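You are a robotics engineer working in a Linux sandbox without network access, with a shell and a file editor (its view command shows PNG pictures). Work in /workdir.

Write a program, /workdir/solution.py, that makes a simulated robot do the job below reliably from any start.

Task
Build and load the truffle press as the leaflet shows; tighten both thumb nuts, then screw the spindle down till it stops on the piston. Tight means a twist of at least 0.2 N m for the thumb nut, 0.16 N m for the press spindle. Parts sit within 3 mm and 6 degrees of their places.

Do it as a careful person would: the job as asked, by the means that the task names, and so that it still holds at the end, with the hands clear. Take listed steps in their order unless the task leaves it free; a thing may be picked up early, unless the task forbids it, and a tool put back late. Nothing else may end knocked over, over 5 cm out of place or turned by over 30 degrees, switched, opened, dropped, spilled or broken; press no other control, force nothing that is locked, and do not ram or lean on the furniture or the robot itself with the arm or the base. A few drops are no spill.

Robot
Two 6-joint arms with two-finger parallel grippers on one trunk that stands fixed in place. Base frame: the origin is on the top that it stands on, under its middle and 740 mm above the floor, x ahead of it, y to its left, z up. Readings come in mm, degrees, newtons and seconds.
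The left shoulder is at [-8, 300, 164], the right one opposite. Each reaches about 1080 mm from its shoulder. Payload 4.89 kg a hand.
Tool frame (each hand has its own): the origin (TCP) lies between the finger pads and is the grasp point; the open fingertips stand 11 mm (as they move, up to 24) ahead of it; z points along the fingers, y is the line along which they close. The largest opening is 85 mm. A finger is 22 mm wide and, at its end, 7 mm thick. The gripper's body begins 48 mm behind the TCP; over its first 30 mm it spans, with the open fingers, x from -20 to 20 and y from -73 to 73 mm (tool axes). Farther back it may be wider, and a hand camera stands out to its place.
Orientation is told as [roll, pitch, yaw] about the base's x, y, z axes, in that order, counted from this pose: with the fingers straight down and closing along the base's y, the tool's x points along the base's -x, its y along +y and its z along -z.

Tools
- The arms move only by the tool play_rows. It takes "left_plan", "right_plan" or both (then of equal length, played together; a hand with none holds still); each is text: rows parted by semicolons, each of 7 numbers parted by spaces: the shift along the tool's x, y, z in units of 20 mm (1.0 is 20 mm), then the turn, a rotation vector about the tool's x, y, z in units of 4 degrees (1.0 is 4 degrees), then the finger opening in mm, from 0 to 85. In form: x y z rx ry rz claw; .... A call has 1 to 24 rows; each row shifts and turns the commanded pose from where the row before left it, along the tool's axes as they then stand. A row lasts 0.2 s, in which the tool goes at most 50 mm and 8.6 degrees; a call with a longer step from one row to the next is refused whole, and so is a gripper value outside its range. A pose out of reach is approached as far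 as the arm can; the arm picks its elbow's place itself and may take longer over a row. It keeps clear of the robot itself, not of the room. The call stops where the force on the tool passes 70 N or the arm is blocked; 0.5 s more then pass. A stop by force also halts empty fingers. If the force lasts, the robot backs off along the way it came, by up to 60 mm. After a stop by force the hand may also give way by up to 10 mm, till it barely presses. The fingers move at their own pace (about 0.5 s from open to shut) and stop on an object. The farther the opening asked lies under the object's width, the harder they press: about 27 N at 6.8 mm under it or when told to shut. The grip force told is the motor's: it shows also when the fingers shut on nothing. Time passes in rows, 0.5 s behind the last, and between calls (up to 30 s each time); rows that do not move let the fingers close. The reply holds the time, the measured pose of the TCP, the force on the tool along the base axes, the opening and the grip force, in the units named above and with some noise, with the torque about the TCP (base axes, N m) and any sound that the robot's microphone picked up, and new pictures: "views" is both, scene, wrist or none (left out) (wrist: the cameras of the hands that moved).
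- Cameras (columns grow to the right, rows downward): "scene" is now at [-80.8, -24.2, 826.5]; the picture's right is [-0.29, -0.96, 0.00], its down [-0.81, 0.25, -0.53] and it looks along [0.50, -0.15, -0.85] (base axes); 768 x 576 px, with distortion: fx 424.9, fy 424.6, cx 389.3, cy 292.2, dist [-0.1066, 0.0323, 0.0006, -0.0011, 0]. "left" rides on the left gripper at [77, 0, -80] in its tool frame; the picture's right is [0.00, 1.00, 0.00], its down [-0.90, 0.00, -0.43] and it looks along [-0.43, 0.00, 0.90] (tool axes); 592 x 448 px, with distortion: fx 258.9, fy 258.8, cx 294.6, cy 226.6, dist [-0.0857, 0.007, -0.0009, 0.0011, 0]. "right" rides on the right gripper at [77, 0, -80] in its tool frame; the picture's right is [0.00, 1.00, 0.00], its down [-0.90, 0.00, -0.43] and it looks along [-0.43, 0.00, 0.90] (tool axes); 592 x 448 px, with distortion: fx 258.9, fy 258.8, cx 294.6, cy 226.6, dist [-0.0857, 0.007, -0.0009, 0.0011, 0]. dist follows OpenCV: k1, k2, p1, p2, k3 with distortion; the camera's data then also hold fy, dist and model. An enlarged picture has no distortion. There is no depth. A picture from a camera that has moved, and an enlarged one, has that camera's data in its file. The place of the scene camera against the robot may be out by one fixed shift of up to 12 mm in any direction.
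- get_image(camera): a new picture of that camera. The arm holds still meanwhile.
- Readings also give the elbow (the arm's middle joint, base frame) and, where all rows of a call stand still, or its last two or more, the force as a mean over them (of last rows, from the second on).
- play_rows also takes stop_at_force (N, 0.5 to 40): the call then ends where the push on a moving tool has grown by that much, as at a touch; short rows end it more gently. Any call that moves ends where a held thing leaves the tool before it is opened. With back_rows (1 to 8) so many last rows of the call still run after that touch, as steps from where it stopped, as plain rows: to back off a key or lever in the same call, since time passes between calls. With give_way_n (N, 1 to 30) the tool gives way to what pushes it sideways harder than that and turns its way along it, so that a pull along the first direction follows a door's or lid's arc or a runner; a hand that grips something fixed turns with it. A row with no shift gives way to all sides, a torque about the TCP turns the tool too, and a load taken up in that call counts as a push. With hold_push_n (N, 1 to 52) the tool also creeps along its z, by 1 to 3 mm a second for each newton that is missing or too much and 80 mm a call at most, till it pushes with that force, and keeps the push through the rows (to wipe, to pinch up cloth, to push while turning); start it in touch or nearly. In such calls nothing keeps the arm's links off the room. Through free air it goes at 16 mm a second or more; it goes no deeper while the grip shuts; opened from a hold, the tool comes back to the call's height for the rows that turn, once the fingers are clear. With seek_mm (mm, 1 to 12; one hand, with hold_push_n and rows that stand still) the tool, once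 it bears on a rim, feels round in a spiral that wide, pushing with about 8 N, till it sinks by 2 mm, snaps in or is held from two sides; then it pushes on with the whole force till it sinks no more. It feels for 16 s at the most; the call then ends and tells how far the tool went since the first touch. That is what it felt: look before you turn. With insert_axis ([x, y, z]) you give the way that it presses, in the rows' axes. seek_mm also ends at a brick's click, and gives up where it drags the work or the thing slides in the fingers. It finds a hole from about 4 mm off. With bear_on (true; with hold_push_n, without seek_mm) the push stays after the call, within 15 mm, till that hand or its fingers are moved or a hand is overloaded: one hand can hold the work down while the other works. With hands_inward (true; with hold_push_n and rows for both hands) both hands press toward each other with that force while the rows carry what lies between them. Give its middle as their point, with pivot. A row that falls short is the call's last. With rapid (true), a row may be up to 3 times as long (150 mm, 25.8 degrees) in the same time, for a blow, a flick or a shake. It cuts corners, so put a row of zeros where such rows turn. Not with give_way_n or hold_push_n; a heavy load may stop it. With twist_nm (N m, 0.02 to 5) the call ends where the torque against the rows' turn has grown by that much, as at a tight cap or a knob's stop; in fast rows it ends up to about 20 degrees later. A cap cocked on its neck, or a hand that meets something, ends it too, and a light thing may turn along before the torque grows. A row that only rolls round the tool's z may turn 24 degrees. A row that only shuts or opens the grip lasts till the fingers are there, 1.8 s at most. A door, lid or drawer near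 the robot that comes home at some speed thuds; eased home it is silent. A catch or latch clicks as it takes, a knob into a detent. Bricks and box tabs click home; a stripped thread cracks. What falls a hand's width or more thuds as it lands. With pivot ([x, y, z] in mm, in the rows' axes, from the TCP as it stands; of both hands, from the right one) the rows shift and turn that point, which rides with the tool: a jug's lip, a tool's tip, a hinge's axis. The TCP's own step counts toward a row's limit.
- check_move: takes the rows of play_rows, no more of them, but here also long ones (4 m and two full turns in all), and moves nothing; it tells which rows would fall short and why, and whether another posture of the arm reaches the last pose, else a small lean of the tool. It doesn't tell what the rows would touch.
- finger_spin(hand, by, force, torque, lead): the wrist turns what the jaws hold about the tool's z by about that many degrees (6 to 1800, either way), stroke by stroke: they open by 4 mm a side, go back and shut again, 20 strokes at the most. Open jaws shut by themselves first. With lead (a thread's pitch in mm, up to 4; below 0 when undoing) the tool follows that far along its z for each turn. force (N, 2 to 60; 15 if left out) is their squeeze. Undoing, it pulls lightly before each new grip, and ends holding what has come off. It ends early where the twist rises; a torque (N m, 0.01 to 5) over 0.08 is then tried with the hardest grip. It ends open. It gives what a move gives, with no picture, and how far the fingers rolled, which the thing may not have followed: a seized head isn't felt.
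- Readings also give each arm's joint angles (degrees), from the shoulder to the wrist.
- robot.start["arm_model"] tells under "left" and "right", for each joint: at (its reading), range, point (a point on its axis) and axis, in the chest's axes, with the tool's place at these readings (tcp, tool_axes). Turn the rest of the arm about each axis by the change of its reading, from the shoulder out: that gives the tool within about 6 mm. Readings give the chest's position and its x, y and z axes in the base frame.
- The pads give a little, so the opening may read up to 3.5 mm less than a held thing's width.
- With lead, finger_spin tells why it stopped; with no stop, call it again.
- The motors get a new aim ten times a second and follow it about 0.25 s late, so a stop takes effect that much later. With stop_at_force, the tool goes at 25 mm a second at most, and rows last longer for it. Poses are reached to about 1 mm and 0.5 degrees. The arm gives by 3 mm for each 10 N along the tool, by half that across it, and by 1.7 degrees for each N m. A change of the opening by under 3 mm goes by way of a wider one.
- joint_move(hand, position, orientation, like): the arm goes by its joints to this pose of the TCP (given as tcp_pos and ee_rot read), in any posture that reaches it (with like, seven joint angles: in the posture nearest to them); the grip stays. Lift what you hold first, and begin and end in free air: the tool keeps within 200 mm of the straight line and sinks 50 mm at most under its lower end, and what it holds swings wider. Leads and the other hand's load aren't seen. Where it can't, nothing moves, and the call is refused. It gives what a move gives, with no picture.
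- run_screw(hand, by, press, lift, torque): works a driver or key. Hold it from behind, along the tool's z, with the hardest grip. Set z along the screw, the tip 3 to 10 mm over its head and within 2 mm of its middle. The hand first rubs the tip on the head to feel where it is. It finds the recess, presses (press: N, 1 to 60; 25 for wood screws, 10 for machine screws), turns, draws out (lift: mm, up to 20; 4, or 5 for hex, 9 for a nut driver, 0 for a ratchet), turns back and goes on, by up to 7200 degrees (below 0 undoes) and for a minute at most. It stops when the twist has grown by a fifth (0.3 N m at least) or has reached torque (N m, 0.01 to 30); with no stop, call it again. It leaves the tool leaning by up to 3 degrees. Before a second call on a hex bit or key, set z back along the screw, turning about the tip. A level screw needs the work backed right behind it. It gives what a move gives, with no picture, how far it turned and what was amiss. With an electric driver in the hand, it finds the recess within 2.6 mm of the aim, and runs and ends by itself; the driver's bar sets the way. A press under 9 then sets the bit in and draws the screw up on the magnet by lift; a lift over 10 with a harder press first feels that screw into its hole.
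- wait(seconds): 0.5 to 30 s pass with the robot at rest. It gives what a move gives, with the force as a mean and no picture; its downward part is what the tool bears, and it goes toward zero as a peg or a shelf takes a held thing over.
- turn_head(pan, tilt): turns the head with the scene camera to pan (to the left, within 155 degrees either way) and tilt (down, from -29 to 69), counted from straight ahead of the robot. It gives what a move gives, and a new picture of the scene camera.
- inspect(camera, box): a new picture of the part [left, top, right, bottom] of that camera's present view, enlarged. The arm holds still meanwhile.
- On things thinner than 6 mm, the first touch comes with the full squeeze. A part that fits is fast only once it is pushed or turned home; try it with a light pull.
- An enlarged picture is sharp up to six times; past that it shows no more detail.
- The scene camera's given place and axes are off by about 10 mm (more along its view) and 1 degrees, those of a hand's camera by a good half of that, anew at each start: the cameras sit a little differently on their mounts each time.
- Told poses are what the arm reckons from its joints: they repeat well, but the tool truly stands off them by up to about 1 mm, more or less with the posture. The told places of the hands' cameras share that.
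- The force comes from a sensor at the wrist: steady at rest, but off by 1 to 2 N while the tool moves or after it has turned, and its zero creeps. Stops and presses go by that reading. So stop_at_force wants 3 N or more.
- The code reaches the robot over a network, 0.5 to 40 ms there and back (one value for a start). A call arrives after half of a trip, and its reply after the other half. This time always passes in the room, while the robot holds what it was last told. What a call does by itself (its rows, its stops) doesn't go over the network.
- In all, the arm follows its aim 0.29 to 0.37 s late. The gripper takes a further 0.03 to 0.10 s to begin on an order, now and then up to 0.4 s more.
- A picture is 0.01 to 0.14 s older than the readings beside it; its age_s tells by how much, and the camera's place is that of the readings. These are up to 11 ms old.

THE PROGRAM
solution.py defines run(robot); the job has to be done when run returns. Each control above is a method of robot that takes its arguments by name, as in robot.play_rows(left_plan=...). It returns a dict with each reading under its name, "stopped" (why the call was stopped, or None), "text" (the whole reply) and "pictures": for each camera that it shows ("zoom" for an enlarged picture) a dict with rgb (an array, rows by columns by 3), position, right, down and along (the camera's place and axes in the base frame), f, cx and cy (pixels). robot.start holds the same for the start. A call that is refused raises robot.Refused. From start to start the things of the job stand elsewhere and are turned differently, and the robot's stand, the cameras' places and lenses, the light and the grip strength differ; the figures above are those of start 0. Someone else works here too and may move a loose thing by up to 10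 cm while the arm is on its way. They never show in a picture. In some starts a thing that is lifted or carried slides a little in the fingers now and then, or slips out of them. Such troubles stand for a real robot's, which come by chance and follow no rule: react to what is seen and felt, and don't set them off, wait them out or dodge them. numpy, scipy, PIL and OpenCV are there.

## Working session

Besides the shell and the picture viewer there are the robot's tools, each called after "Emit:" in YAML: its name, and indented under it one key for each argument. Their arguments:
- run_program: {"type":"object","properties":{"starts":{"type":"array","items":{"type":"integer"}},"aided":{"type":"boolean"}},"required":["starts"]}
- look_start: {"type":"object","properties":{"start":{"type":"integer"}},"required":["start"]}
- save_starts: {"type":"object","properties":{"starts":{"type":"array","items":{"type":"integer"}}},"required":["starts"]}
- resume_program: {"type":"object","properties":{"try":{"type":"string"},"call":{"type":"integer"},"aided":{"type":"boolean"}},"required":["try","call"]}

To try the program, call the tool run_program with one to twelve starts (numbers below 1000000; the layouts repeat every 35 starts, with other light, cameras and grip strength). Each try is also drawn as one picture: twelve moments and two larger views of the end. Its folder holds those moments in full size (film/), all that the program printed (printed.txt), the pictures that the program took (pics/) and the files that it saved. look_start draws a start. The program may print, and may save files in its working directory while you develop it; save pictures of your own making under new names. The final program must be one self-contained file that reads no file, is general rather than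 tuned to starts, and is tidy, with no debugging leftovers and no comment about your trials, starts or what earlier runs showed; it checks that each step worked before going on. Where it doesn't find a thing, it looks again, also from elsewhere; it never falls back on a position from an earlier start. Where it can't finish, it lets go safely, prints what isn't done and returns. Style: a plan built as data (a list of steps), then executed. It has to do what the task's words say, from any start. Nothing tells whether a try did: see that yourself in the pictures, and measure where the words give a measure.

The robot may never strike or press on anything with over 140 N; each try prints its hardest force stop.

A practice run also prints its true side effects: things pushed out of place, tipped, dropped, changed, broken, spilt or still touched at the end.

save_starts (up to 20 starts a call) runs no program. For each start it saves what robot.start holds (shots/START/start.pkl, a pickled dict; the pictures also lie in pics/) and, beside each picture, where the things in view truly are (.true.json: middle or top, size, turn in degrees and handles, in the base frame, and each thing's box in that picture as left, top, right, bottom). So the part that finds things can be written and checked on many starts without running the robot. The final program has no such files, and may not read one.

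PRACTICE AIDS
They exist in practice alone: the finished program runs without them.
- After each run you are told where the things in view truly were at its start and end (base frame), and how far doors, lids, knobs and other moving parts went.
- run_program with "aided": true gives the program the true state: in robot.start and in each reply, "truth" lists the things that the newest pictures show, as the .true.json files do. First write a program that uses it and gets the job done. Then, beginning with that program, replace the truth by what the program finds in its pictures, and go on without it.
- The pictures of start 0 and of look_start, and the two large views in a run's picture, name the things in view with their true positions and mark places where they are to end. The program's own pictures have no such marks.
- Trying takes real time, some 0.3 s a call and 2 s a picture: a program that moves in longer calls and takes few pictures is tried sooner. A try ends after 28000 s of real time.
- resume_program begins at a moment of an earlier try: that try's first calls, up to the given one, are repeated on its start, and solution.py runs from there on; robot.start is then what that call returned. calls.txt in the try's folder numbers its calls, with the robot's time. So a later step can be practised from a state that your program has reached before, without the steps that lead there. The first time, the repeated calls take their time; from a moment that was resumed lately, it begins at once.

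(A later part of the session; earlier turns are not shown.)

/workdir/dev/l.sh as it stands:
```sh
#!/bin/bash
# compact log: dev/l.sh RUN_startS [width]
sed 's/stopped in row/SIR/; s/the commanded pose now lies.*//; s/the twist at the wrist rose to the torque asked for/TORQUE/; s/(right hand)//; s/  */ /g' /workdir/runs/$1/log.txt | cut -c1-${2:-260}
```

```bash
cd /workdir; cat dev/22_survey.py dev/24_bench.py
```

```text
# ---------------------------------------------------------------- finding things on the table

CORNER, CELL, CELLS = np.array([-100.0, -840.0]), 2.0, (440, 560)
WINDOW = 560.0
TALLEST = 280.0


def cells_of(points):
    """The rows and the columns of the cells that these points lie in."""
    cells = np.clip(np.round((points[..., :2] - CORNER) / CELL).astype(int), 0, np.subtract(CELLS, 1))
    return cells[..., 0], cells[..., 1]


def silhouette(view, things, margin):
    """1 where the picture shows one of these things, with a margin in pixels; else 0."""
    mask = np.zeros(view.size[::-1], np.float32)
    for thing in things:
        for piece in thing.shape.pieces:
            points = apply(thing.pose, piece)
            rays = points - origin(view.pose)
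            points = points[rays @ view.pose[:3, 2] > np.maximum(0.3 * length(rays), 25)]
            if len(points):
                cv2.fillConvexPoly(mask, cv2.convexHull(np.round(view.project(points)).astype(np.int32)), 1.0)
    return cv2.dilate(mask, np.ones((2 * margin + 1,) * 2))


def tints(image):
    """Colours in the form of COLOURS, with the wood's not yet taken off."""
    red, green, blue = np.moveaxis(np.log(image + 3), -1, 0)
    return np.stack([red - green, blue - green, green], -1)


def wood_tint(views):
    """The colour of the table: the middle one of all that the views show in front of the arm."""
    points = np.mgrid[150:580:8, -500:0:8, 0:1].reshape(3, -1).T
    colours = []
    for view in views:
        pixels = view.project(points)
        colours.append(sample(view.image, pixels[None])[0][view.inside(pixels)])
    return np.median(tints(np.vstack(colours)), 0)


def likeness(tint, colour):
    """From 0 to 1, how much each of these tints is like the colour."""
    spread = (0.09, 0.11, 0.8 if colour == "wood" else 0.55)
    return np.exp(-0.5 * (((tint - np.float32(COLOURS[colour])) / np.float32(spread)) ** 2).sum(-1))


@lru_cache(maxsize=None)
def top_faces(shape, tilt):
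    """Points well inside the faces that show from above when the shape lies tipped by that much."""
    pose = resting(shape, tilt, 0)
    line, back = np.arange(-shape.radius, shape.radius, 1.5), inverse(pose)
    points = np.stack(np.broadcast_arrays(line[:, None], line, 2 * shape.radius), -1)
    for _ in range(30):
        gap = shape.distance(apply(back, points))
        points[..., 2] -= np.clip(gap, 0, 30)
    height = np.where(gap < 0.3, points[..., 2], -99)
    even = ndimage.maximum_filter(height, 3) - ndimage.minimum_filter(height, 3) < 4
    return apply(back, thinned(points[even & (height > 0)], 37))


def resting(shape, tilt, yaw):
    """The pose of a shape that is tipped over by `tilt` and rests with its middle above the origin."""
    pose = turn(z=yaw) @ turn(x=tilt) @ shift(*-shape.middle)
    return shift(z=-apply(pose, shape.skin)[:, 2].min()) @ pose


class Overhead:
    """A view redrawn as if from straight above: a level at any height is a scaled copy of it."""

    def __init__(self, view, wood):
        self.view, self.eye = view, origin(view.pose)
        line = np.arange(-WINDOW, WINDOW, CELL)
        points = np.stack(np.broadcast_arrays(line[:, None] + self.eye[0], line + self.eye[1], 0.0), -1)
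        self.pixels, rays = np.float32(view.project(points)), unit(points - self.eye)
        seen = 1 - sample(silhouette(view, view.in_the_way, 7), self.pixels)
        seen *= view.inside(self.pixels, 7) & (rays @ view.pose[:3, 2] > 0.5) & (rays[..., 2] < -0.56)
        picture = sample(view.image, self.pixels)
        self.tint = np.float32(tints(picture) - wood)
        self.layers = {"seen": seen, "edges": edge_field(picture, 0.8) * seen[..., None]}

    def mark_colour(self, colour):
        """Adds the layer of the likeness to this colour."""
        self.layers["colour"] = likeness(self.tint, colour) * self.layers["seen"]

    def mark_open(self, things):
        """Adds the layer of those rays that meet nothing but the table or these things."""
        known = sample(silhouette(self.view, things, 3), self.pixels) > 0.5
        self.layers["open"] = ((likeness(self.tint, "wood") > 0.4) | known) * self.layers["seen"]

    def level(self, layer, height):
        """A layer as it would lie at that height."""
        scale = self.eye[2] / (self.eye[2] - height)
        x, y = ((CORNER - self.eye[:2]) * scale + WINDOW) / CELL
        return cv2.warpAffine(self.layers[layer], np.array([[scale, 0, y], [0, scale, x]]), CELLS[::-1],
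                              flags=cv2.INTER_LINEAR | cv2.WARP_INVERSE_MAP)


class Survey:
    """Several views of the table, joined level by level."""

    def __init__(self, views):
        wood = wood_tint(views)
        self.overheads = [Overhead(view, wood) for view in views]
        self.shares = {}

    def total(self, layer, height):
        return sum(view.level(layer, height) for view in self.overheads)

    def share(self, layer, height):
        """What the views agree on at this height, as a list of channels."""
        height = 2 * round(height / 2)
        if (layer, height) not in self.shares:
            count = self.total("seen", height) + 1
            self.shares[layer, height] = [channel / count for channel in cv2.split(self.total(layer, height))]
        return self.shares[layer, height]

    def gathered(self, layer, points, weights):
        """For each cell, the weighted mean of a layer at these points round it."""
        cells = np.round(points[:, :2] / CELL).astype(int)
        rim = np.abs(cells).max()
        rows, columns = np.subtract(CELLS, 2 * rim)
        total = np.zeros((rows, columns), np.float32)
        for (i, j), height, factors in zip(cells + rim, points[:, 2], weights / len(points)):
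            for channel, factor in zip(self.share(layer, height), factors):
                cv2.scaleAdd(channel[i:i + rows, j:j + columns], factor, total, total)
        return np.pad(total, rim)

    def on_the_table(self, things):
        """1 for the cells that have the table's wood or these things round them; less for the others."""
        for overhead in self.overheads:
            overhead.mark_open(things)
        return np.minimum(cv2.blur(self.share("open", 0)[0], (61, 61)) / 0.3, 1)

    def likely(self, kind, tilt, count, prospects=1.0):
        """The few best poses for such a thing at this tilt, by its edges and its colour: (score, thing)."""
        shape, eye = SHAPES[kind], 600 * UP
        thing = Thing(shape, resting(shape, tilt, 0), kind)
        points, tangents = facing_edges(thing, eye)
        level = np.abs(tangents @ thing.pose[2, :3]) < 0.7
        edges = thinned(np.c_[points, tangents][level & ~hidden(apply(thing.pose, points), eye, [thing])], 71)
        yaws = range(0, 360, 6) if tilt % 180 else range(0, 180, 5) if kind in LONG else [0]
        faces, self.shares = top_faces(shape, tilt), {}
        for overhead in self.overheads:
            overhead.mark_colour(shape.colour)
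        best, best_yaw = np.zeros(CELLS, np.float32), np.zeros(CELLS)
        for yaw in yaws:
            pose = resting(shape, tilt, yaw)
            x, y = unit(edges[:, 3:] @ pose[:2, :3].T).T
            lines = self.gathered("edges", apply(pose, edges[:, :3]), np.c_[x * x - y * y, -2 * x * y])
            colour = self.gathered("colour", apply(pose, faces), np.ones((len(faces), 1)))
            score = np.sqrt(np.maximum(lines, 0) * colour) * prospects
            best_yaw[score > best] = yaw
            best = np.maximum(best, score)
        found = []
        for _ in range(count):
            _, score, _, (j, i) = cv2.minMaxLoc(best)
            found.append((score, thing.at(shift(*CORNER + CELL * np.array([i, j])) @ resting(shape, tilt, best_yaw[i, j]))))
            cv2.circle(best, (j, i), 10, 0.0, -1)
        return found

    def skyline(self, things):
        """How high things other than these may stand in each cell."""
        for overhead in self.overheads:
            overhead.mark_open(things)
        heights = np.full(CELLS, TALLEST, np.float32)
        for height in np.arange(TALLEST - 10, -1, -10):
            heights[self.total("open", height) > np.maximum(0.45 * self.total("seen", height), 0.9)] = height
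        return cv2.dilate(cv2.medianBlur(heights, 3), np.ones((5, 5)))


def with_surroundings(heights):
    """Fills in what lies round the wood: leaflets that lean back beyond it, low things beside it, nothing behind it."""
    free, x = heights < 15, CORNER[0] + CELL * np.arange(CELLS[0])[:, None]
    beyond = np.cumsum(free[::-1], 0)[::-1] == 0
    heights = np.where(beyond, 20 + 2.3 * CELL * np.cumsum(beyond, 0), heights)
    beside = CELL * ndimage.minimum_filter1d(free.sum(0), 9) < 150
    behind = x < np.where(beside, 180, 10)
    return np.float32(np.minimum(heights, np.select([behind, beside], [20, 90], np.inf)))


# ---------------------------------------------------------------- what is known of the table

# For each kind: how many there are, the least merit of a true find, and the tilts it can rest at, the usual one first.
KINDS = {
    "cup": (1, 0.22, (0, 90, 180)), "holder": (1, 0.25, (0, 180)), "die": (1, 0.16, (0, 180)),
    "barrel": (1, 0.21, (0, 90, 180)), "roll": (1, 0.11, (0, 90)), "piston": (1, 0.26, (0, 90, 128, 180)),
    "crossbar": (1, 0.15, (0, 90, 180)), "nut": (2, 0.15, (0, 90, 180)), "spindle": (1, 0.065, (77, 180)),
    "stand": (1, 0.2, (0,))}
ON_TABLE = (10, 10, 0, 0, 0, 10)


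def freedom(thing):
    """How far, in its own axes, a thing that lies loose may be from a rough pose."""
    if on_its_side(thing):
        return 5, 1.5, 5, 6, 6, 0
    return (5, 5, 3, 8, 8, 0) if thing.kind == "roll" else (5, 5, 0, 0, 0, 5 * (thing.kind in LONG))


def best_views(views, thing, count):
    """Those views that look at the thing most squarely and from above, with nothing of the arm in between."""
    def awkward(view):
        eye = origin(view.pose)
        return hidden(thing.middle[None], eye, view.in_the_way)[0] - unit(thing.middle - eye) @ (view.pose[:3, 2] - UP)
    return sorted(views, key=awkward)[:count]


def overlap(thing, others):
    apart = [(length(other.middle - thing.middle), other) for other in others]
    return any(far < 15 or other.distance(thinned(thing.skin, 200)).min() < -3
               for far, other in apart if far < other.shape.radius + thing.shape.radius)


class Bench:
    """The job's things as last seen, a skyline of everything else, and what has failed so far."""

    def __init__(self):
        self.things, self.heights, self.foreign = [], np.zeros(CELLS, np.float32), np.zeros(CELLS, bool)
        self.doubted_things, self.shunned_poses, self.kept_clear = [], [], []

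    def find(self, kind, seated):
        return [thing for thing in self.things if thing.kind == kind and thing.seated == seated]

    def but(self, thing):
        return [other for other in self.things if other is not thing]

    def without(self, things):
        """The bench as it would be with these things gone."""
        emptied = copy.copy(self)
        emptied.things = [thing for thing in self.things if thing not in things]
        return emptied

    @property
    def loose_parts(self):
        return [thing for thing in self.things if thing.kind in GRIPS and not thing.seated]

    @property
    def press(self):
        return [thing for thing in self.things if thing.seated]

    @property
    def frame(self):
        return self.find("frame", True)[0]

    def set_frame(self, pose):
        """Puts the frame at that pose, and all that is in it."""
        if not self.things:
            self.things = [Thing(SHAPES["frame"], pose, "frame")]
            self.things[0].seated = True
        if abs(wrap(heading(pose) - heading(self.frame.pose))) > 90:
            pose = pose @ turn(z=180)
        change = pose @ inverse(self.frame.pose)
        for thing in self.press:
            thing.pose = change @ thing.pose

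    def take_in(self, views):
        """Finds the frame and every loose thing anew."""
        self.things, first = self.press, not views[0].camera.calibrated
        if first:
            self.calibrate_by_frame(views)
        survey = Survey(views)
        fits = []
        for pose in [self.frame.pose] + [thing.pose for _, thing in survey.likely("frame", 0, 2)]:
            self.set_frame(pose)
            fits.append(fit(best_views(views, self.frame, 5), self.frame, ON_TABLE, self.but(self.frame), reaches=(4, 2, 1)))
        self.set_frame(max(fits, key=lambda found: found.support).pose)
        self.gather(survey, views, lost=False)
        self.gather(survey, views, lost=True)
        if first:
            views[0].camera.calibrated = self.calibrate(views, 0) > 5
        self.heights = with_surroundings(survey.skyline(self.things))
        if not self.foreign.any() and not any(map(self.missing, GRIPS)):
            self.note_foreign()

    def note_foreign(self):
        """Notes where things stand that are no part of the job, so that none is taken for a lost part later."""
        taken = cv2.erode(cv2.dilate(np.uint8(self.heights > 25), np.ones((13, 13))), np.ones((5, 5)))
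        for part in self.loose_parts:
            cv2.circle(taken, np.int32(cells_of(part.middle)[::-1]).tolist(), 22, 0, -1)
        self.foreign = taken > 0

    def missing(self, kind):
        return KINDS[kind][0] - sum(thing.kind == kind for thing in self.things)

    def gather(self, survey, views, lost):
        """Adds the things that are still missing, the surest finds first.

        Lost things are sought at any tilt and on weaker signs, but hardly among the foreign things.
        """
        finds, prospects = [], survey.on_the_table(self.press) * np.float32(1 - (0.7 if lost else 0.3) * self.foreign)
        for kind, (_, least, tilts) in KINDS.items():
            for tilt in tilts[:None if lost else 1] if self.missing(kind) else ():
                for score, thing in survey.likely(kind, tilt, self.missing(kind) + 3, prospects):
                    if score > least and not overlap(thing, self.things + ROBOT_FEET):
                        found = fit(best_views(views, thing, 4), thing, freedom(thing), self.press,
                                    thing.pose @ thing.shape.belly, reaches=(3, 1.6, 1))
                        finds.append((score * found.support * self.trust(thing.at(found.pose)), thing.at(found.pose)))
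        for merit, thing in sorted(finds, key=lambda entry: -entry[0]):
            sure = merit > KINDS[thing.kind][1] * (0.75 if lost else 1)
            if sure and self.missing(thing.kind) and not overlap(thing, self.things):
                self.things.append(thing)

    def doubt(self, thing):
        self.doubted_things.append(thing.at(thing.pose))

    def trust(self, thing):
        """Less than 1 where such a thing has already been sought in vain."""
        return 0.7 ** sum(other.kind == thing.kind and length(other.middle - thing.middle) < 8
                          for other in self.doubted_things)

    def calibrate_by_frame(self, views):
        """Closes in on the frame's place and the camera's error together, from one likely place after another."""
        self.things, guesses = self.press, [guess.pose for _, guess in Survey(views).likely("frame", 0, 5)]
        for pose in guesses:
            views[0].camera.error = np.zeros(6)
            self.set_frame(pose)
            if all(self.calibrate(views, span) for span in (36, 18, 8)):
                return
        self.set_frame(guesses[0])
        raise Trouble("the frame is not to be seen")

    def calibrate(self, views, span):
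        """Finds how the camera truly sits from the things that stand flat, each sought `span` mm round its place.

        Tells how many things it went by.
        """
        sightings, spacing = [], max(span / 9, 2.0)
        spread = np.maximum(ON_TABLE, (span, span, span, span / 12, span / 12, 0))
        for thing in self.things:
            if thing.kind == "frame" or not thing.seated and lean(thing.pose) < 0.1 and thing.kind != "roll":
                fits = [fit([view], thing, spread, self.but(thing), reaches=(spacing, 1.2, 0.8),
                            start=search(view, thing, (span, span, 0.8 * span, 0, 0, span / 4), spacing).pose)
                        for view in best_views(views, thing, 8)]
                marks = [found.marks[0] for found in fits if found.support > 0.35]
                if len(marks) > 1:
                    sightings.append((thing, marks))
        if not sightings:
            return 0
        poses = calibrate(views[0].camera, [(thing.pose, marks) for thing, marks in sightings])
        for (thing, _), pose in zip(sightings, poses):
            if thing.seated:
                self.set_frame(pose)
            else:
                thing.pose = pose
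        return len(sightings)

    def skyline(self, points):
        return self.heights[cells_of(points)]

    def block(self, thing):
        """Notes that something unseen stands where this thing would."""
        self.heights[cells_of(thing.skin)] = np.maximum(self.heights[cells_of(thing.skin)], 60)

    def gaps(self, thing):
        """For each cell of the table, how far it is to anything other than this thing."""
        free = np.uint8(self.heights < 15)
        for other in self.but(thing) + ROBOT_FEET + self.kept_clear:
            for piece in other.shape.pieces:
                cv2.fillConvexPoly(free, cv2.convexHull(np.int32(np.c_[cells_of(apply(other.pose, piece))[::-1]])), 0)
        return CELL * cv2.distanceTransform(free, cv2.DIST_L2, 5)
```

```bash
cd /workdir; cat dev/hooks.py dev/dbg.py; cat /tmp/sv.py /tmp/show.py /tmp/t77.py /tmp/t87.py /tmp/t56.py
```

```text
# ---- development hooks: log every call and every fit, save the state after each step
ROBOT = [None]
def truth_of(thing):
    T = [t for t in ROBOT[0].truth if t['name'] == TRUE[thing.kind]]
    if not T: return ''
    t = min(T, key=lambda t: length(thing.middle - t['centre']))
    return f"err {thing.middle - t['centre']} true tilt {t['tilt']} yaw {t['yaw']}"
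def keep_view(v):
    return dict(png=cv2.imencode('.png', v.rgb)[1], pic={'f': v.focal[0], 'fy': v.focal[1], 'cx': v.centre[0], 'cy': v.centre[1], 'dist': v.distortion}, tool=v.in_the_way[0].pose, opening=WORKER[0].arm.opening,
                mount=v.camera.mount, error=v.camera.error.copy())
_locate = locate
def locate(view, thing, leeway, others=(), about=None):
    f = _locate(view, thing, leeway, others, about); t = thing.at(f.pose); inhand = about is WORKER[0].arm.pose
    note(f"   FIT[{ROBOT[0].n}] {thing.kind}{' inhand' if inhand else ''} s{f.support:.2f} d{difference(thing.pose, f.pose) if not inhand else difference(about, f.pose @ inverse(thing.pose) @ about)} at {six(f.pose)}", truth_of(t))
    draw(view, [t], f'v{ROBOT[0].n:03d}_{thing.kind}.jpg')
    with open('fits.pkl', 'ab') as out:
        pickle.dump(dict(n=ROBOT[0].n, view=keep_view(view), kind=thing.kind, pose=thing.pose, leeway=leeway, others=[(o.kind, o.pose) for o in others], about=about, inhand=inhand, found=f.pose, support=f.support,
                         truth=[q for q in ROBOT[0].truth if q['name'] == TRUE[thing.kind]]), out)
    return f
_take_in = Bench.take_in
def take_in(self, views, *a):
    t0 = time.process_time()
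    pickle.dump([({'rgb': v.rgb, 'f': v.focal[0], 'fy': v.focal[1], 'cx': v.centre[0], 'cy': v.centre[1], 'dist': v.distortion}, v.in_the_way[0].pose) for v in views] + [pack(WORKER[0])], open(f'survey{ROBOT[0].n:03d}.pkl', 'wb'))
    _take_in(self, views, *a)
    note(f'   SURVEY[{ROBOT[0].n}] {len(views)} views {time.process_time() - t0:.0f}s cam', views[0].camera.error, '; '.join(f"{t.kind} {np.round(t.middle).astype(int)}" + (f' t{lean(t.pose):.0f}' if lean(t.pose) > 2 else '') for t in self.things if not t.seated or t.kind == 'frame'))
Bench.take_in = take_in
def pack(w):
    return dict(things=[(t.kind, t.pose, t.seated) for t in w.bench.things], heights=zlib.compress(w.bench.heights.tobytes()), error=w.arm.camera.error, mount=w.arm.camera.mount,
                foreign=zlib.compress(w.bench.foreign.tobytes()), calibrated=w.arm.camera.calibrated, aim=w.arm.aim, claw=w.arm.claw, n=ROBOT[0].n)
def unpack(w, st):
    w.bench.things = []
    for k, T, seated in st['things']: t = Thing(SHAPES[k], T, k); t.seated = seated; w.bench.things.append(t)
    w.bench.heights = np.frombuffer(zlib.decompress(st['heights']), np.float32).reshape(CELLS).copy()
    if 'foreign' in st: w.bench.foreign = np.frombuffer(zlib.decompress(st['foreign']), bool).reshape(CELLS).copy()
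    w.arm.camera.error, w.arm.camera.calibrated, w.arm.aim, w.arm.claw = st['error'], st['calibrated'], st['aim'], st['claw']
WORKER = [None]
_init = Builder.__init__
def init(self, robot):
    _init(self, robot); WORKER[0] = self
Builder.__init__ = init
import builtins
def print(*words):
    note(f'== [{ROBOT[0].n}] t={ROBOT[0].time}', *words)
    import sys
    if sys.exc_info()[0] not in (None, Trouble): note(traceback.format_exc())
    if words[0] != 'Done:': builtins.print(f'[{ROBOT[0].n}]', *words)
    pickle.dump(pack(WORKER[0]), open(f'state{ROBOT[0].n:03d}.pkl', 'wb'))
_run = run
def run(robot):
    ROBOT[0] = robot = Logged(robot)
    try: (work if 'work' in globals() else _run)(robot)
    except Exception:
        note(traceback.format_exc()); builtins.print(traceback.format_exc()[-150:])
    builtins.print('cpu %.0f' % time.process_time(), 'steps', sum('Done:' in l for l in LOG))
def go_on(w, first):
    for name, action, *details in PLAN[first:]:
        w.attempt(action, details); print('Done:', name)
    w.stand_clear()
def tr(*kinds):
    for t in ROBOT[0].truth:
        if t['name'] in [TRUE[k] for k in kinds]: note('   TRUTH', t['name'], t['centre'], t['yaw'], t['tilt'])
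def resumed(robot):
    st = pickle.loads(base64.b64decode(STATE))
    robot.start = {**robot.start, 'pictures': robot.get_image(camera='right')['pictures']}; robot.n = st['n'] + 1
    w = Builder(robot); unpack(w, st)
    return w
# ---- development only
import pickle, time, os, traceback, base64, zlib
np.set_printoptions(precision=2, suppress=True, linewidth=170)
LOG = []
def note(*words):
    LOG.append(' '.join(str(w) for w in words))
    with open('log.txt', 'a') as f: f.write(LOG[-1] + '\n')
class Logged:
    def __init__(s, robot, n=0):
        s._r = robot; s.start = robot.start; s.Refused = robot.Refused; s.n = n; s.truth = []; s.time = 0
    def __getattr__(s, name):
        def call(**kw):
            r = getattr(s._r, name)(**kw); s.n += 1; s.truth = r.get('truth') or s.truth
            if 'right_tcp_pos' in r:
                s.time = r['time']; s.last = r
                h = 'left' if 'left_plan' in kw else 'right'
                extra = [l for l in r['text'].split('\n') if not l.startswith(('left_', 'right_', 'time', 'chest', 'head', 'right joints', 'left joints'))]
                extra = ' | '.join(extra).replace('the force on the tool changed by as much as was asked', 'TOUCH')
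                opts = {k: (np.round(v, 2).tolist() if isinstance(v, list) else v) for k, v in kw.items() if not k.endswith('_plan') and k != 'hand'}
                n = kw.get(h + '_plan', '').count(';') + 1
                note(f"  [{s.n}] {r['time']} {name[:6]}{n} {opts or ''} {r[h+'_tcp_pos']} {r[h+'_ee_rot']} F{r[h+'_contact_force']} M{r[h+'_moment']} o{r[h+'_opening']} g{r[h+'_grip_force']}".replace(', ', ' '), extra)
            elif name == 'check_move' and 'short' in r['text']: note(f'  [{s.n}] check', r['text'][:150])
            return r
        return call
def draw(view, things, name=None):
    im = view.rgb.copy()
    for t in things:
        P, _ = outline(view, t)
        for u in view.project(apply(t.pose, P)):
            cv2.circle(im, tuple(int(round(c * 16)) for c in u), 12, (255, 0, 255), -1, cv2.LINE_AA, 4)
    if name: cv2.imwrite(name, im[..., ::-1])
    return im
def six(T):
    return np.r_[T[:3, 3], Rotation.from_matrix(T[:3, :3]).as_euler('xyz', degrees=True)]
TRUE = {'frame': 'press frame', 'cup': 'catch cup', 'holder': 'die holder', 'die': 'brass die', 'barrel': 'press barrel', 'roll': 'chilled paste roll', 'piston': 'press piston',
        'crossbar': 'press crossbar', 'nut': 'thumb nut', 'spindle': 'press spindle', 'stand': 'spindle holder'}
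def true_pose(t, kind):
    T = shift(*t['centre']) @ turn(z=t['yaw'])
    if kind == 'spindle': T = T @ turn(x=t['tilt'])
    return T @ shift(*-SHAPES[kind].middle)
exec(open('/tmp/core.py').read())
cv2.setNumThreads(1)
def load_survey(path):
    d = pickle.load(open(path, 'rb')); st = d[-1]
    cam = Camera.__new__(Camera); cam.mount, cam.error, cam.calibrated = st['mount'], st['error'].copy(), st['calibrated']
    return cam, [View(p, cam, T, [hand(T, 85), *shoulder(T)]) for p, T in d[:-1]], st
def bench_of(st):
    B = Bench()
    for k, T, seated in st['things']: t = Thing(SHAPES[k], T, k); t.seated = seated; B.things.append(t)
    B.heights = np.frombuffer(zlib.decompress(st['heights']), np.float32).reshape(CELLS).copy()
    return B
exec(open('/tmp/fl.py').read())
def show(run, n, flip=False, size=500, dots=True, k=-1):
    f = [f for f in load_fits(f'runs/{run}/fits.pkl') if f['n']==n][k]
    v = mkview(f['view']); t = Thing(SHAPES[f['kind']], f['found'], f['kind'])
    others = [Thing(SHAPES[k], T, k) for k, T in f['others'] if k]
    px = v.project(t.skin); lo, hi = px.min(0), px.max(0); c=(lo+hi)/2; h=(hi-lo).max()/2*1.2; k=size/2/h
    M = np.array([[k,0,size/2-c[0]*k],[0,k,size/2-c[1]*k]])
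    im = cv2.warpAffine(v.rgb, M, (size,size), flags=cv2.INTER_CUBIC)
    for u in v.project(apply(t.pose, outline(v,t,others)[0])) if dots else ():
        cv2.circle(im, tuple(int(round(x*16)) for x in M@np.r_[u,1]), 20, (255,0,255), -1, cv2.LINE_AA, 4)
    cv2.putText(im, f"{run} {n} {f['kind']} s{f['support']:.2f} {[q['tilt'] for q in f['truth']]}", (4,14), 0, 0.45, (255,255,0), 1)
    return im
def sheet(ims, cols=3):
    ims = ims + [ims[0]*0]*(-len(ims)%cols)
    cv2.imwrite('/tmp/a.png', np.vstack([np.hstack(ims[i:i+cols]) for i in range(0,len(ims),cols)])[..., ::-1])
exec(open('/tmp/sv.py').read())
import sys
cam, views, st = load_survey(sys.argv[1]); B = bench_of(st); B.things = B.press
S = Survey(views); kind = sys.argv[2]
for tilt in map(int, sys.argv[3].split(',')):
    for score, th in S.likely(kind, tilt, 6):
        f = fit(best_views(views, th, 4), th, freedom(th), B.press, th.pose @ th.shape.belly, reaches=(3, 1.6, 1))
        print(tilt, np.round(th.middle), f'{score:.2f} x {f.support:.2f} = {score*f.support:.3f}', overlap(th, B.things+ROBOT_FEET))
if len(sys.argv)>4:
    p = np.array([float(x) for x in sys.argv[4].split(',')]); ims=[]
    for v in views:
        u = v.project(p)
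        if v.inside(u): ims.append(cv2.resize(cv2.getRectSubPix(v.rgb,(60,60),tuple(map(float,u))),(300,300),interpolation=cv2.INTER_CUBIC))
    ims += [ims[0]*0]*(-len(ims)%4); cv2.imwrite('/tmp/a.png', np.vstack([np.hstack(ims[i:i+4]) for i in range(0,len(ims),4)])[...,::-1])
exec(open('/tmp/sv.py').read())
B = bench_of(pickle.load(open('runs/036_start27/state179.pkl','rb')))
th = B.find('crossbar', False)[0]
G = grasps(B, th, any_holds(th)); print(len(G))
for g in G[:10]: print(f'{g.cost:.1f}', g.hold.width, g.opening, six(g.tool), np.round(posture(g.tool)), f'{strain(g.tool):.1f} {scrape(g.tool, th):.1f}', risk(B, g.tool, gripper(round(g.opening)).skin))
rows=[]
for (x, hold), spin in itertools.product(any_holds(th), range(0,360,10)):
    tool = th.pose @ shift(x) @ turn(z=spin) @ inverse(hold.held)
    if not fits_round(th, tool, hold.width): continue
    m = np.min([margins(backed(tool,b)) for b in (0,37,75)],0); skin=gripper(round(hold.width+11)).skin
    rows.append((m.min(), m.argmin(), x, spin, round(lean(tool@FINGERS_DOWN)), room(tool, skin, B.but(th)), risk(B, tool, skin), np.round(posture(tool))))
for r in sorted(rows, key=lambda r:-r[0])[:16]: print(np.round(r[:7],1), r[7])
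print()
for r in sorted([r for r in rows if r[0]>0], key=lambda r:r[6])[:16]: print(np.round(r[:7],1), r[7])
cam, views, st = load_survey('runs/036_start27/survey296.pkl' if 0 else sorted(__import__('glob').glob('runs/036_start27/survey2[6-9]*.pkl'))[-1])
ims=[cv2.resize(v.rgb, None, fx=0.8, fy=0.8, interpolation=cv2.INTER_AREA) for v in views if v.inside(v.project(np.array([20,-660,0.])))][:6]
ims += [ims[0]*0]*(-len(ims)%3)
cv2.imwrite('/tmp/a.png', np.vstack([np.hstack(ims[i:i+3]) for i in range(0,len(ims),3)])[...,::-1])
exec(open('/tmp/sv.py').read())
import sys
st = pickle.load(open(sys.argv[1], 'rb')); B = bench_of(st)
im = np.dstack([np.uint8(255 - np.clip(B.heights * 1.6, 0, 200))] * 3)
k = 2; im = cv2.resize(im, None, fx=k, fy=k, interpolation=cv2.INTER_NEAREST)
def px(p): return np.int32((np.atleast_2d(p)[:, :2] - CORNER)[:, ::-1] / CELL * k)
for t in B.things + ROBOT_FEET:
    for piece in t.shape.pieces: cv2.polylines(im, [cv2.convexHull(px(apply(t.pose, piece)))], True, (0, 0, 200), 1)
for r in (200, 285): cv2.circle(im, tuple(px(FOOT)[0].tolist()), int(r / CELL * k), (200, 0, 0), 1)
im = np.ascontiguousarray(im[::-1, ::-1])
for t in B.things:
    u = px(t.middle)[0]; cv2.putText(im, f'{t.kind} {t.middle[0]:.0f},{t.middle[1]:.0f}', (im.shape[1] - u[0] - 40, im.shape[0] - u[1]), 0, 0.45, (0, 120, 0), 1)
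cv2.imwrite('/tmp/a.png', im)
```

```bash
cd /workdir; dev/l.sh 037_start33 200 | awk '{print}' | grep -n -A14 -m1 "slipped" | cut -c1-220; echo ......; dev/l.sh 037_start33 200 | grep -i -E "barrel|Trouble" | head -50 | cut -c1-220
```

```text
87:== [114] t=210.6 Trouble: what the hand held has slipped out
88- [116] 213.2 play_r10 [388.8 -347.3 360.3] [-0.1 0.4 43.0] F[-0.3 -1.1 -0.7] M[0.17 -0.1 -0.01] o0.0 g29.3 
89- [118] 217.9 play_r19 [43.7 -711.2 330.8] [0.1 0.1 -60.5] F[2.7 1.5 0.2] M[-0.27 0.43 0.01] o85.3 g0.0 
90- [121] 220.8 play_r11 [199.7 -619.0 330.1] [-0.2 0.3 -18.1] F[0.9 0.2 0.0] M[-0.06 0.16 0.02] o85.3 g0.1 
91- [124] 224.0 play_r12 [418.6 -639.9 330.5] [-0.2 -0.2 30.0] F[0.2 0.0 -0.9] M[0.01 0.0 -0.02] o85.3 g0.1 
92- [127] 228.5 play_r18 [449.0 -554.6 330.3] [0.0 0.0 127.1] F[-1.0 -0.9 0.8] M[0.22 -0.24 -0.03] o85.3 g0.1 
93- [130] 231.2 play_r10 [291.6 -398.1 329.8] [0.0 0.1 89.9] F[-0.6 -0.4 0.4] M[0.13 -0.18 -0.01] o85.3 g0.0 
94- [133] 235.2 play_r16 [448.8 -332.7 329.7] [0.1 0.0 157.8] F[-2.0 -1.1 -0.7] M[0.24 -0.37 -0.03] o85.3 g0.1 
95- [136] 240.9 play_r24 [285.6 -277.6 329.7] [-0.1 0.1 1.9] F[1.6 0.9 0.2] M[-0.11 0.21 0.0] o85.3 g0.0 
96- [137] 242.2 play_r3 [285.7 -277.6 329.6] [-0.1 0.1 2.0] F[1.0 0.9 -0.1] M[-0.11 0.13 -0.01] o85.3 g0.1 
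97- [140] 246.9 play_r19 [277.6 -198.4 330.3] [0.1 -0.2 -89.9] F[2.2 1.6 -0.6] M[-0.28 0.36 0.03] o85.3 g0.2 
98- [143] 249.9 play_r11 [417.6 -18.3 329.9] [-0.3 -0.1 -131.1] F[3.1 1.5 -0.9] M[-0.28 0.52 0.04] o85.3 g0.0 
99- [146] 254.7 play_r20 [398.7 -61.2 329.2] [0.0 0.2 -29.4] F[2.1 1.6 -0.1] M[-0.25 0.35 0.01] o85.3 g0.1 
100- [149] 258.1 play_r13 [186.1 -62.3 329.3] [-0.1 0.2 10.0] F[0.3 0.4 0.4] M[-0.05 0.03 -0.02] o85.3 g0.2 
101- SURVEY[150] 11 views 16s cam [-1.6 2.86 -5.69 -0.08 0.19 -0.18] frame [ 418 -213 95]; piston [ 534 -227 12]; stand [ 460 -425 20]; crossbar [ 471 -508 7]; nut [ 440 -345 8]; nut [ 187 -496 8]; roll [
......
 SURVEY[37] 11 views 57s cam [-1.6 2.86 -5.69 -0.08 0.19 -0.18] frame [ 417 -213 95]; stand [ 460 -425 20]; holder [134 -96 9]; piston [ 535 -226 12]; cup [353 -64 13]; barrel [ 344 -415 40]; crossbar
 FIT[108] barrel s0.99 d[-0.14 0.1 0. 0. 0. 0. ] at [ 343.61 -414.54 0. 0. 0. -0.53] 
 FIT[108] barrel s0.56 d[-1.53 -0.56 0. 0. 0. 0. ] at [ 342.23 -414.06 80. 180. 0. -0.53] 
== [114] t=210.6 Trouble: what the hand held has slipped out
== [150] t=258.1 Trouble: the hand can't get at the barrel
 FIT[207] barrel s0.21 d[ 2.25 -0.29 6.58 -0.14 1.12 -0. ] at [ 417.12 -210.83 70.58 -0.14 1.12 103.42] 
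 FIT[207] barrel s0.31 d[ 3.63 -2.49 -13.7 0.01 -12.32 -0. ] at [ 418.93 -208.97 50.3 0.01 -12.32 103.42] 
== [207] t=372.5 Trouble: the barrel is not to be seen
 FIT[264] barrel s0.24 d[ 1.8 1.16 1.35 0.29 -0.1 0. ] at [ 415.96 -211.61 65.35 0.29 -0.1 103.45] 
 FIT[264] barrel s0.33 d[ -1.32 -0.78 -14.53 3.86 10.53 0. ] at [ 418.57 -214.2 49.47 3.9 10.52 103.81] 
== [264] t=473.5 Trouble: the barrel is not to be seen
 FIT[321] barrel s0.22 d[-0.78 1.53 6.36 -0.43 -0.26 -0. ] at [ 416.01 -214.22 70.36 -0.43 -0.26 103.37] 
 FIT[321] barrel s0.39 d[ -4.05 4.28 -12.75 10.23 12.98 -0. ] at [ 414.08 -218.04 51.25 10.41 12.91 104.55] 
== [327] t=582.5 Trouble: the barrel is not to be seen
 FIT[385] barrel s0.25 d[ 0.45 2.19 0.69 -0.33 1.31 -0. ] at [ 415.05 -212.89 64.69 -0.33 1.31 103.35] 
 FIT[385] barrel s0.37 d[ 4.44 -1.05 -13.69 4.61 -12.56 -0. ] at [ 417.28 -208.25 50.31 4.68 -12.54 102.84] 
== [391] t=697.9 Trouble: the barrel is not to be seen
 FIT[448] barrel s0.20 d[ 2.54 1.33 3.98 -0.89 0.99 -0. ] at [ 415.55 -210.53 67.98 -0.89 0.99 103.31] 
 FIT[448] barrel s0.41 d[ -7. -4.13 -11.86 3.82 15.73 -0. ] at [ 423.06 -218.56 52.14 3.92 15.72 103.86] 
== [456] t=818.5 Trouble: the barrel is not to be seen
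 FIT[513] barrel s0.22 d[-1.43 1.47 4.24 -0.33 -0.56 0. ] at [ 416.27 -214.62 68.24 -0.33 -0.56 103.38] 
 FIT[513] barrel s0.37 d[ -1.65 5.82 -12.8 11.81 11.25 0. ] at [ 412.09 -215.83 51.2 11.96 11.17 104.56] 
== [519] t=931.0 Trouble: the barrel is not to be seen
 FIT[576] barrel s0.22 d[-2.9 1.84 3.68 -0.34 0.05 0. ] at [ 416.16 -216.19 67.68 -0.34 0.05 103.31] 
 FIT[576] barrel s0.38 d[ -2.31 3.65 -12.61 10.16 11.82 0. ] at [ 414.27 -216.03 51.39 10.31 11.76 104.37] 
== [582] t=1041.0 Trouble: the barrel is not to be seen
 FIT[639] barrel s0.22 d[-2.5 2.23 4.46 -0.08 -0.22 0. ] at [ 415.67 -215.81 68.46 -0.08 -0.22 103.42] 
 FIT[639] barrel s0.44 d[ -5.73 -6.08 -11.59 2.47 14.86 0. ] at [ 424.5 -217.03 52.41 2.53 14.86 103.75] 
== [647] t=1157.3 Trouble: the barrel is not to be seen
== [647] t=1157.3 Giving up, as the barrel is not to be seen. Not done: barrel on the die; paste roll in the barrel; piston on the roll; crossbar on the posts; first thumb nut on its stud; first thumb
```

View /workdir/runs/037_start33/v207_barrel.jpg

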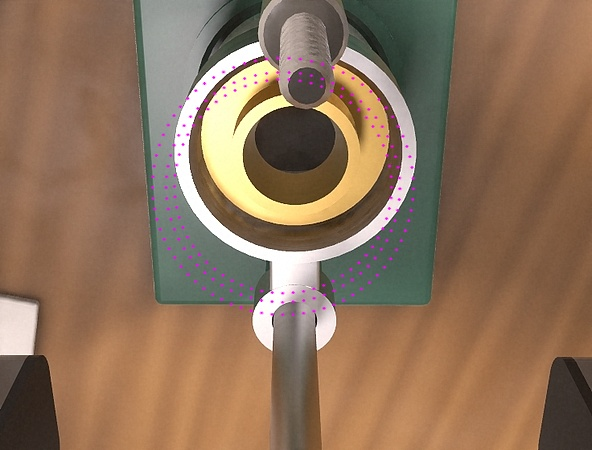

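```bash
cd /workdir; cat dev/[0-3]*.py > /tmp/core_check.py; head -c 300 /tmp/core.py; ls -la /tmp/core.py; grep SURVEY runs/037_start33/log.txt | sed 's/  */ /g' | grep -o -E "SURVEY\[[0-9]+\] [0-9]+ views|barrel \[[^]]*\]( t[0-9]+)?"; grep SURVEY runs/037_start34/log.txt | sed 's/  */ /g' | grep -o -E "SURVEY\[[0-9]+\] [0-9]+ views|crossbar \[[^]]*\]( t[0-9]+)?"; dev/l.sh 037_start33 200 | sed -n '78,87p'
```

```text
import glob, pickle
for f in sorted(glob.glob('/workdir/dev/[0-9]*.py')): exec(compile(open(f).read(), f, 'exec'))
exec(open('/workdir/dev/dbg.py').read())
-rw-r--r-- 1 agent agent 156 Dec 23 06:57 /tmp/core.py
SURVEY[37] 11 views
barrel [ 344 -415 40]
SURVEY[150] 11 views
barrel [ 177 -377 25] t92
SURVEY[202] 16 views
SURVEY[260] 16 views
SURVEY[317] 16 views
SURVEY[380] 16 views
SURVEY[444] 16 views
SURVEY[509] 16 views
SURVEY[572] 16 views
SURVEY[635] 16 views
SURVEY[37] 11 views
crossbar [ 383 -525 7]
SURVEY[78] 11 views
crossbar [ 383 -525 7]
SURVEY[251] 11 views
crossbar [ 383 -525 7]
SURVEY[335] 11 views
crossbar [ 280 -166 15] t89
SURVEY[385] 16 views
crossbar [ 280 -165 14] t91
SURVEY[435] 16 views
crossbar [ 261 -161 15] t96
SURVEY[487] 16 views
crossbar [ 299 -172 17] t96
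SURVEY[539] 16 views
crossbar [ 280 -166 15] t89
SURVEY[589] 16 views
SURVEY[646] 16 views
SURVEY[703] 16 views
SURVEY[761] 16 views
== [103] t=194.0 Done: die in its holder
 [105] 196.2 play_r3 [416.7 -213.8 213.6] [0.3 0.0 -126.3] F[-0.8 0.4 -0.3] M[-0.05 -0.13 0.01] o43.2 g0.0 
 [106] 201.3 play_r22 [343.6 -414.9 154.0] [-0.2 0.0 -0.5] F[-1.5 -0.5 0.0] M[0.16 -0.34 -0.02] o72.0 g0.1 
 FIT[108] barrel s0.99 d[-0.14 0.1 0. 0. 0. 0. ] at [ 343.61 -414.54 0. 0. 0. -0.53] 
 FIT[108] barrel s0.56 d[-1.53 -0.56 0. 0. 0. 0. ] at [ 342.23 -414.06 80. 180. 0. -0.53] 
 [110] 203.1 play_r4 [343.5 -414.6 108.1] [-0.2 0.0 -0.5] F[-3.2 -1.9 0.7] M[0.36 -0.55 -0.02] o72.0 g0.2 
 [111] 205.6 play_r9 {'stop_at_force': 6} [343.7 -414.7 78.6] [-0.2 0.0 -0.5] F[0.6 0.7 -0.9] M[-0.11 0.1 0.02] o72.0 g0.1 
 [112] 206.8 play_r2 [343.7 -414.7 78.7] [-0.2 0.0 -0.5] F[0.1 1.1 -0.6] M[-0.18 0.06 0.0] o49.7 g35.2 
 [114] 210.6 play_r24 [390.1 -346.6 285.0] [-0.1 0.4 43.4] F[0.0 -0.3 0.5] M[0.08 0.0 -0.02] o0.0 g28.8 heard: thud | SIR 15 : the held thing left the tool; the commanded pose is now the measured one
== [114] t=210.6 Trouble: what the hand held has slipped out
```

```bash
cd /workdir; cat dev/25_reach.py dev/30_arm.py
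```

```text
# ---------------------------------------------------------------- the right arm's build

SHOULDER_HEIGHT, UPPER_ARM, FOREARM, SIDESTEP, WRIST, HAND = 164.0, 425.0, 392.0, 134.0, 100.0, 242.0
TURRET, HOUSING = Shape([tube(0, 232, 63)]), Shape([tube(0, 207, 63)])


def wrist_turn(swing, pitch, bend, roll):
    return turn(z=swing) @ turn(y=pitch) @ turn(x=90 - bend) @ turn(z=-roll) @ FINGERS_DOWN


def posture(pose):
    """A tool pose as swing of the arm, reach of the wrist, height of the TCP and three wrist angles.

    Straight lines in these numbers lead round the arm's foot and keep the wrist within its ranges.
    """
    x, y, _ = origin(pose) - HAND * pose[:3, 2] - FOOT
    reach = np.sqrt(max(x * x + y * y - SIDESTEP ** 2, 0.0))
    swing = np.degrees(np.arctan2(y, x) - np.arctan2(SIDESTEP, reach))
    out, side, up = (turn(z=-swing) @ pose)[:3, 2]
    pitch, bend = np.degrees(np.arctan2(-out, -up)), np.degrees(np.arccos(np.clip(side, -1, 1)))
    roll = heading(inverse(wrist_turn(swing, pitch, bend, 0)) @ pose)
    return np.array([swing, reach, pose[2, 3], pitch, bend, roll])


def tool_pose(numbers):
    swing, reach, height, pitch, bend, roll = numbers
    pose = wrist_turn(swing, pitch, bend, roll)
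    pose[:3, 3] = FOOT + apply(turn(z=swing), [reach, SIDESTEP, 0]) + HAND * pose[:3, 2]
    pose[2, 3] = height
    return pose


def limbs(pose):
    """The joint angles for a tool pose, and the arm's pieces as ends and radii of capsules."""
    swing, reach, height, pitch, bend, roll = posture(pose)
    level = height - HAND * pose[2, 2]
    link = np.array([np.cos(np.radians(pitch)), 0, -np.sin(np.radians(pitch))])
    shoulder, wrist = np.array([0, 0, SHOULDER_HEIGHT]), np.array([reach, 0, level]) - WRIST * link
    span = length(wrist - shoulder)
    fold = np.arccos(np.clip((span ** 2 - UPPER_ARM ** 2 - FOREARM ** 2) / (2 * UPPER_ARM * FOREARM), -1, 1))
    rise = (np.arctan2(wrist[0], wrist[2] - SHOULDER_HEIGHT)
            - np.arctan2(FOREARM * np.sin(fold), UPPER_ARM + FOREARM * np.cos(fold)))
    elbow = shoulder + UPPER_ARM * np.array([np.sin(rise), 0, np.cos(rise)])
    side, fingers = np.array([0.0, 1.0, 0.0]), (turn(z=-swing) @ pose)[:3, 2]
    centre = wrist + WRIST * link + SIDESTEP * side
    ends = np.array([
        [[0, 0, 0], shoulder],
        [shoulder, shoulder + 150 * side],
        [shoulder + 138 * side, elbow + 138 * side],
        [elbow + 7 * side, wrist + 7 * side],
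        [wrist, wrist + SIDESTEP * side],
        [wrist + SIDESTEP * side - 15 * link, centre],
        [centre - 15 * fingers, centre + 105 * fingers]])
    rise, fold = np.degrees([rise, fold])
    joints = np.array([swing, rise, fold, rise + fold - pitch, bend, roll])
    return joints, FOOT + apply(turn(z=swing), ends)


def shoulder(pose):
    """The arm's turret and the housing across it, as they stand for a tool pose."""
    swung = shift(*FOOT) @ turn(z=posture(pose)[0])
    return [Thing(TURRET, swung), Thing(HOUSING, swung @ shift(z=SHOULDER_HEIGHT) @ turn(x=-90))]


def sweep(a, b):
    """Poses half a row apart that lead from a to b round the arm's foot."""
    first, last = posture(a), posture(b)
    rough = [tool_pose(numbers) for numbers in np.linspace(first, last, 9)]
    changes = np.array([difference(p, q) for p, q in zip(rough, rough[1:])])
    count = int(np.ceil(8 * max(length(changes[:, :3]).max() / 45, length(changes[:, 3:]).max() / 8, 0.01)))
    return [tool_pose(numbers) for numbers in np.linspace(first, last, 2 * count + 1)[1:-1]] + [b]

# ---------------------------------------------------------------- moving

class Arm:
    """One arm: keeps count of its commanded pose and of its latest readings."""

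    def __init__(self, robot, side):
        self.robot, self.side = robot, side
        self.read(robot.start)
        self.aim, self.claw = self.pose, min(self.opening, 85)
        self.lens = robot.start["pictures"][side]
        self.camera = Camera(self.lens, self.pose)

    def read(self, reply):
        attitude = np.eye(4)
        attitude[:3, :3] = Rotation.from_euler("xyz", reply[self.side + "_ee_rot"], degrees=True).as_matrix()
        self.pose = shift(*reply[self.side + "_tcp_pos"]) @ attitude @ FINGERS_DOWN
        self.opening = max(reply[self.side + "_opening"], 0.0)
        return reply

    def rows(self, poses):
        changes = [difference(a, b) / [20, 20, 20, 4, 4, 4] for a, b in zip([self.aim] + poses, poses)]
        return {self.side + "_plan": "; ".join(" ".join(f"{value:.5f}" for value in (*change, self.claw))
                                               for change in changes)}

    def ask(self, control, **arguments):
        try:
            return getattr(self.robot, control)(**arguments)
        except self.robot.Refused as refusal:
            raise Trouble(f"the robot refused {control}: {refusal}") from None

    def reaches(self, poses):
        try:
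            return "fall short" not in self.ask("check_move", **self.rows(list(thinned(np.array(poses), 24))))["text"]
        except Trouble:
            return False

    def can_move(self, goal):
        return self.reaches(between(self.aim, goal, 6))

    def play(self, poses, **options):
        """Runs through the poses, a row each; tells why it was stopped, if it was."""
        for first in range(0, len(poses), 24):
            part = poses[first:first + 24]
            reply = self.read(self.ask("play_rows", **self.rows(part), **options))
            stopped = reply["stopped"] or ("out of reach" if "out of reach" in reply["text"] else None)
            self.aim = self.pose if stopped or {"hold_push_n", "twist_nm"} & set(options) else part[-1]
            if stopped and "left the tool" in stopped:
                raise Trouble("what the hand held has slipped out")
            if stopped:
                return stopped
        return None

    def follow(self, poses, rest=3):
        """Goes through free air and comes to rest."""
        stopped = self.play(poses + poses[-1:] * rest)
        if stopped:
            raise Trouble(f"the {self.side} arm was stopped: {stopped}")
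        self.aim = self.aim @ step(0.3 * difference(self.aim, self.pose) * (rest >= 3))

    def move(self, goal, most=45.0, rest=3):
        self.follow(between(self.aim, goal, most), rest)

    def feel(self, goal, most, force):
        """Goes slowly to the goal, or till it touches."""
        return self.play(between(self.aim, goal, most) + [goal], stop_at_force=force)

    def settle(self, goal):
        """Takes up what the joints' friction leaves of a move; it comes from above each time."""
        for _ in range(3):
            if length(origin(self.pose)[:2] - origin(goal)[:2]) < 0.45 and length(difference(self.pose, goal)[3:]) < 0.4:
                break
            self.aim = self.pose
            self.play([shift(z=4) @ goal, shift(z=2) @ goal, goal, goal])

    def grip(self, opening):
        self.claw = opening
        self.play([self.aim] * 2)

    def seek(self):
        """Bears down lightly and feels round for the hole."""
        self.play([self.aim] * 2, hold_push_n=10, seek_mm=2.5, insert_axis=(-self.aim[2, :3]).tolist())

    def spin(self, by, pitch, torque):
        """Turns what lies between the fingers along its thread; tells how far, and whether the twist rose to the torque."""
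        reply = self.read(self.ask("finger_spin", hand=self.side, by=by, force=15, torque=torque, lead=pitch))
        self.aim, self.claw = self.pose, min(self.opening, 85)
        return abs(reply["fingers rolled"]), "torque" in (reply["stopped"] or "")

    def meets_twist(self, torque):
        """Turns slowly on by a few degrees; tells whether the twist grew by that much."""
        return "torque" in (self.play(between(self.aim, self.aim @ turn(z=6), most_turn=0.251), twist_nm=torque) or "")

    def view(self, picture):
        return View(picture, self.camera, self.pose, [hand(self.pose, min(self.opening, 85)), *shoulder(self.pose)])

    def look(self):
        return self.view(self.ask("get_image", camera=self.side)["pictures"][self.side])

    def zoom(self, points, margin):
        """An enlarged picture of the part of the view that holds these points, with a margin in mm."""
        whole = self.view(self.lens)
        pixels = np.clip(whole.project(points), 0, whole.size)
        low, high = pixels.min(0), pixels.max(0)
        half = whole.size * np.clip(((high - low + 2 * margin / whole.scale(points.mean(0))) / whole.size).max(), 1 / 6, 1) / 2
        middle = np.clip((low + high) / 2, half, whole.size - half)
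        box = [int(round(value)) for value in (*(middle - half), *(middle + half))]
        return self.view(self.ask("inspect", camera=self.side, box=box)["pictures"]["zoom"])
```

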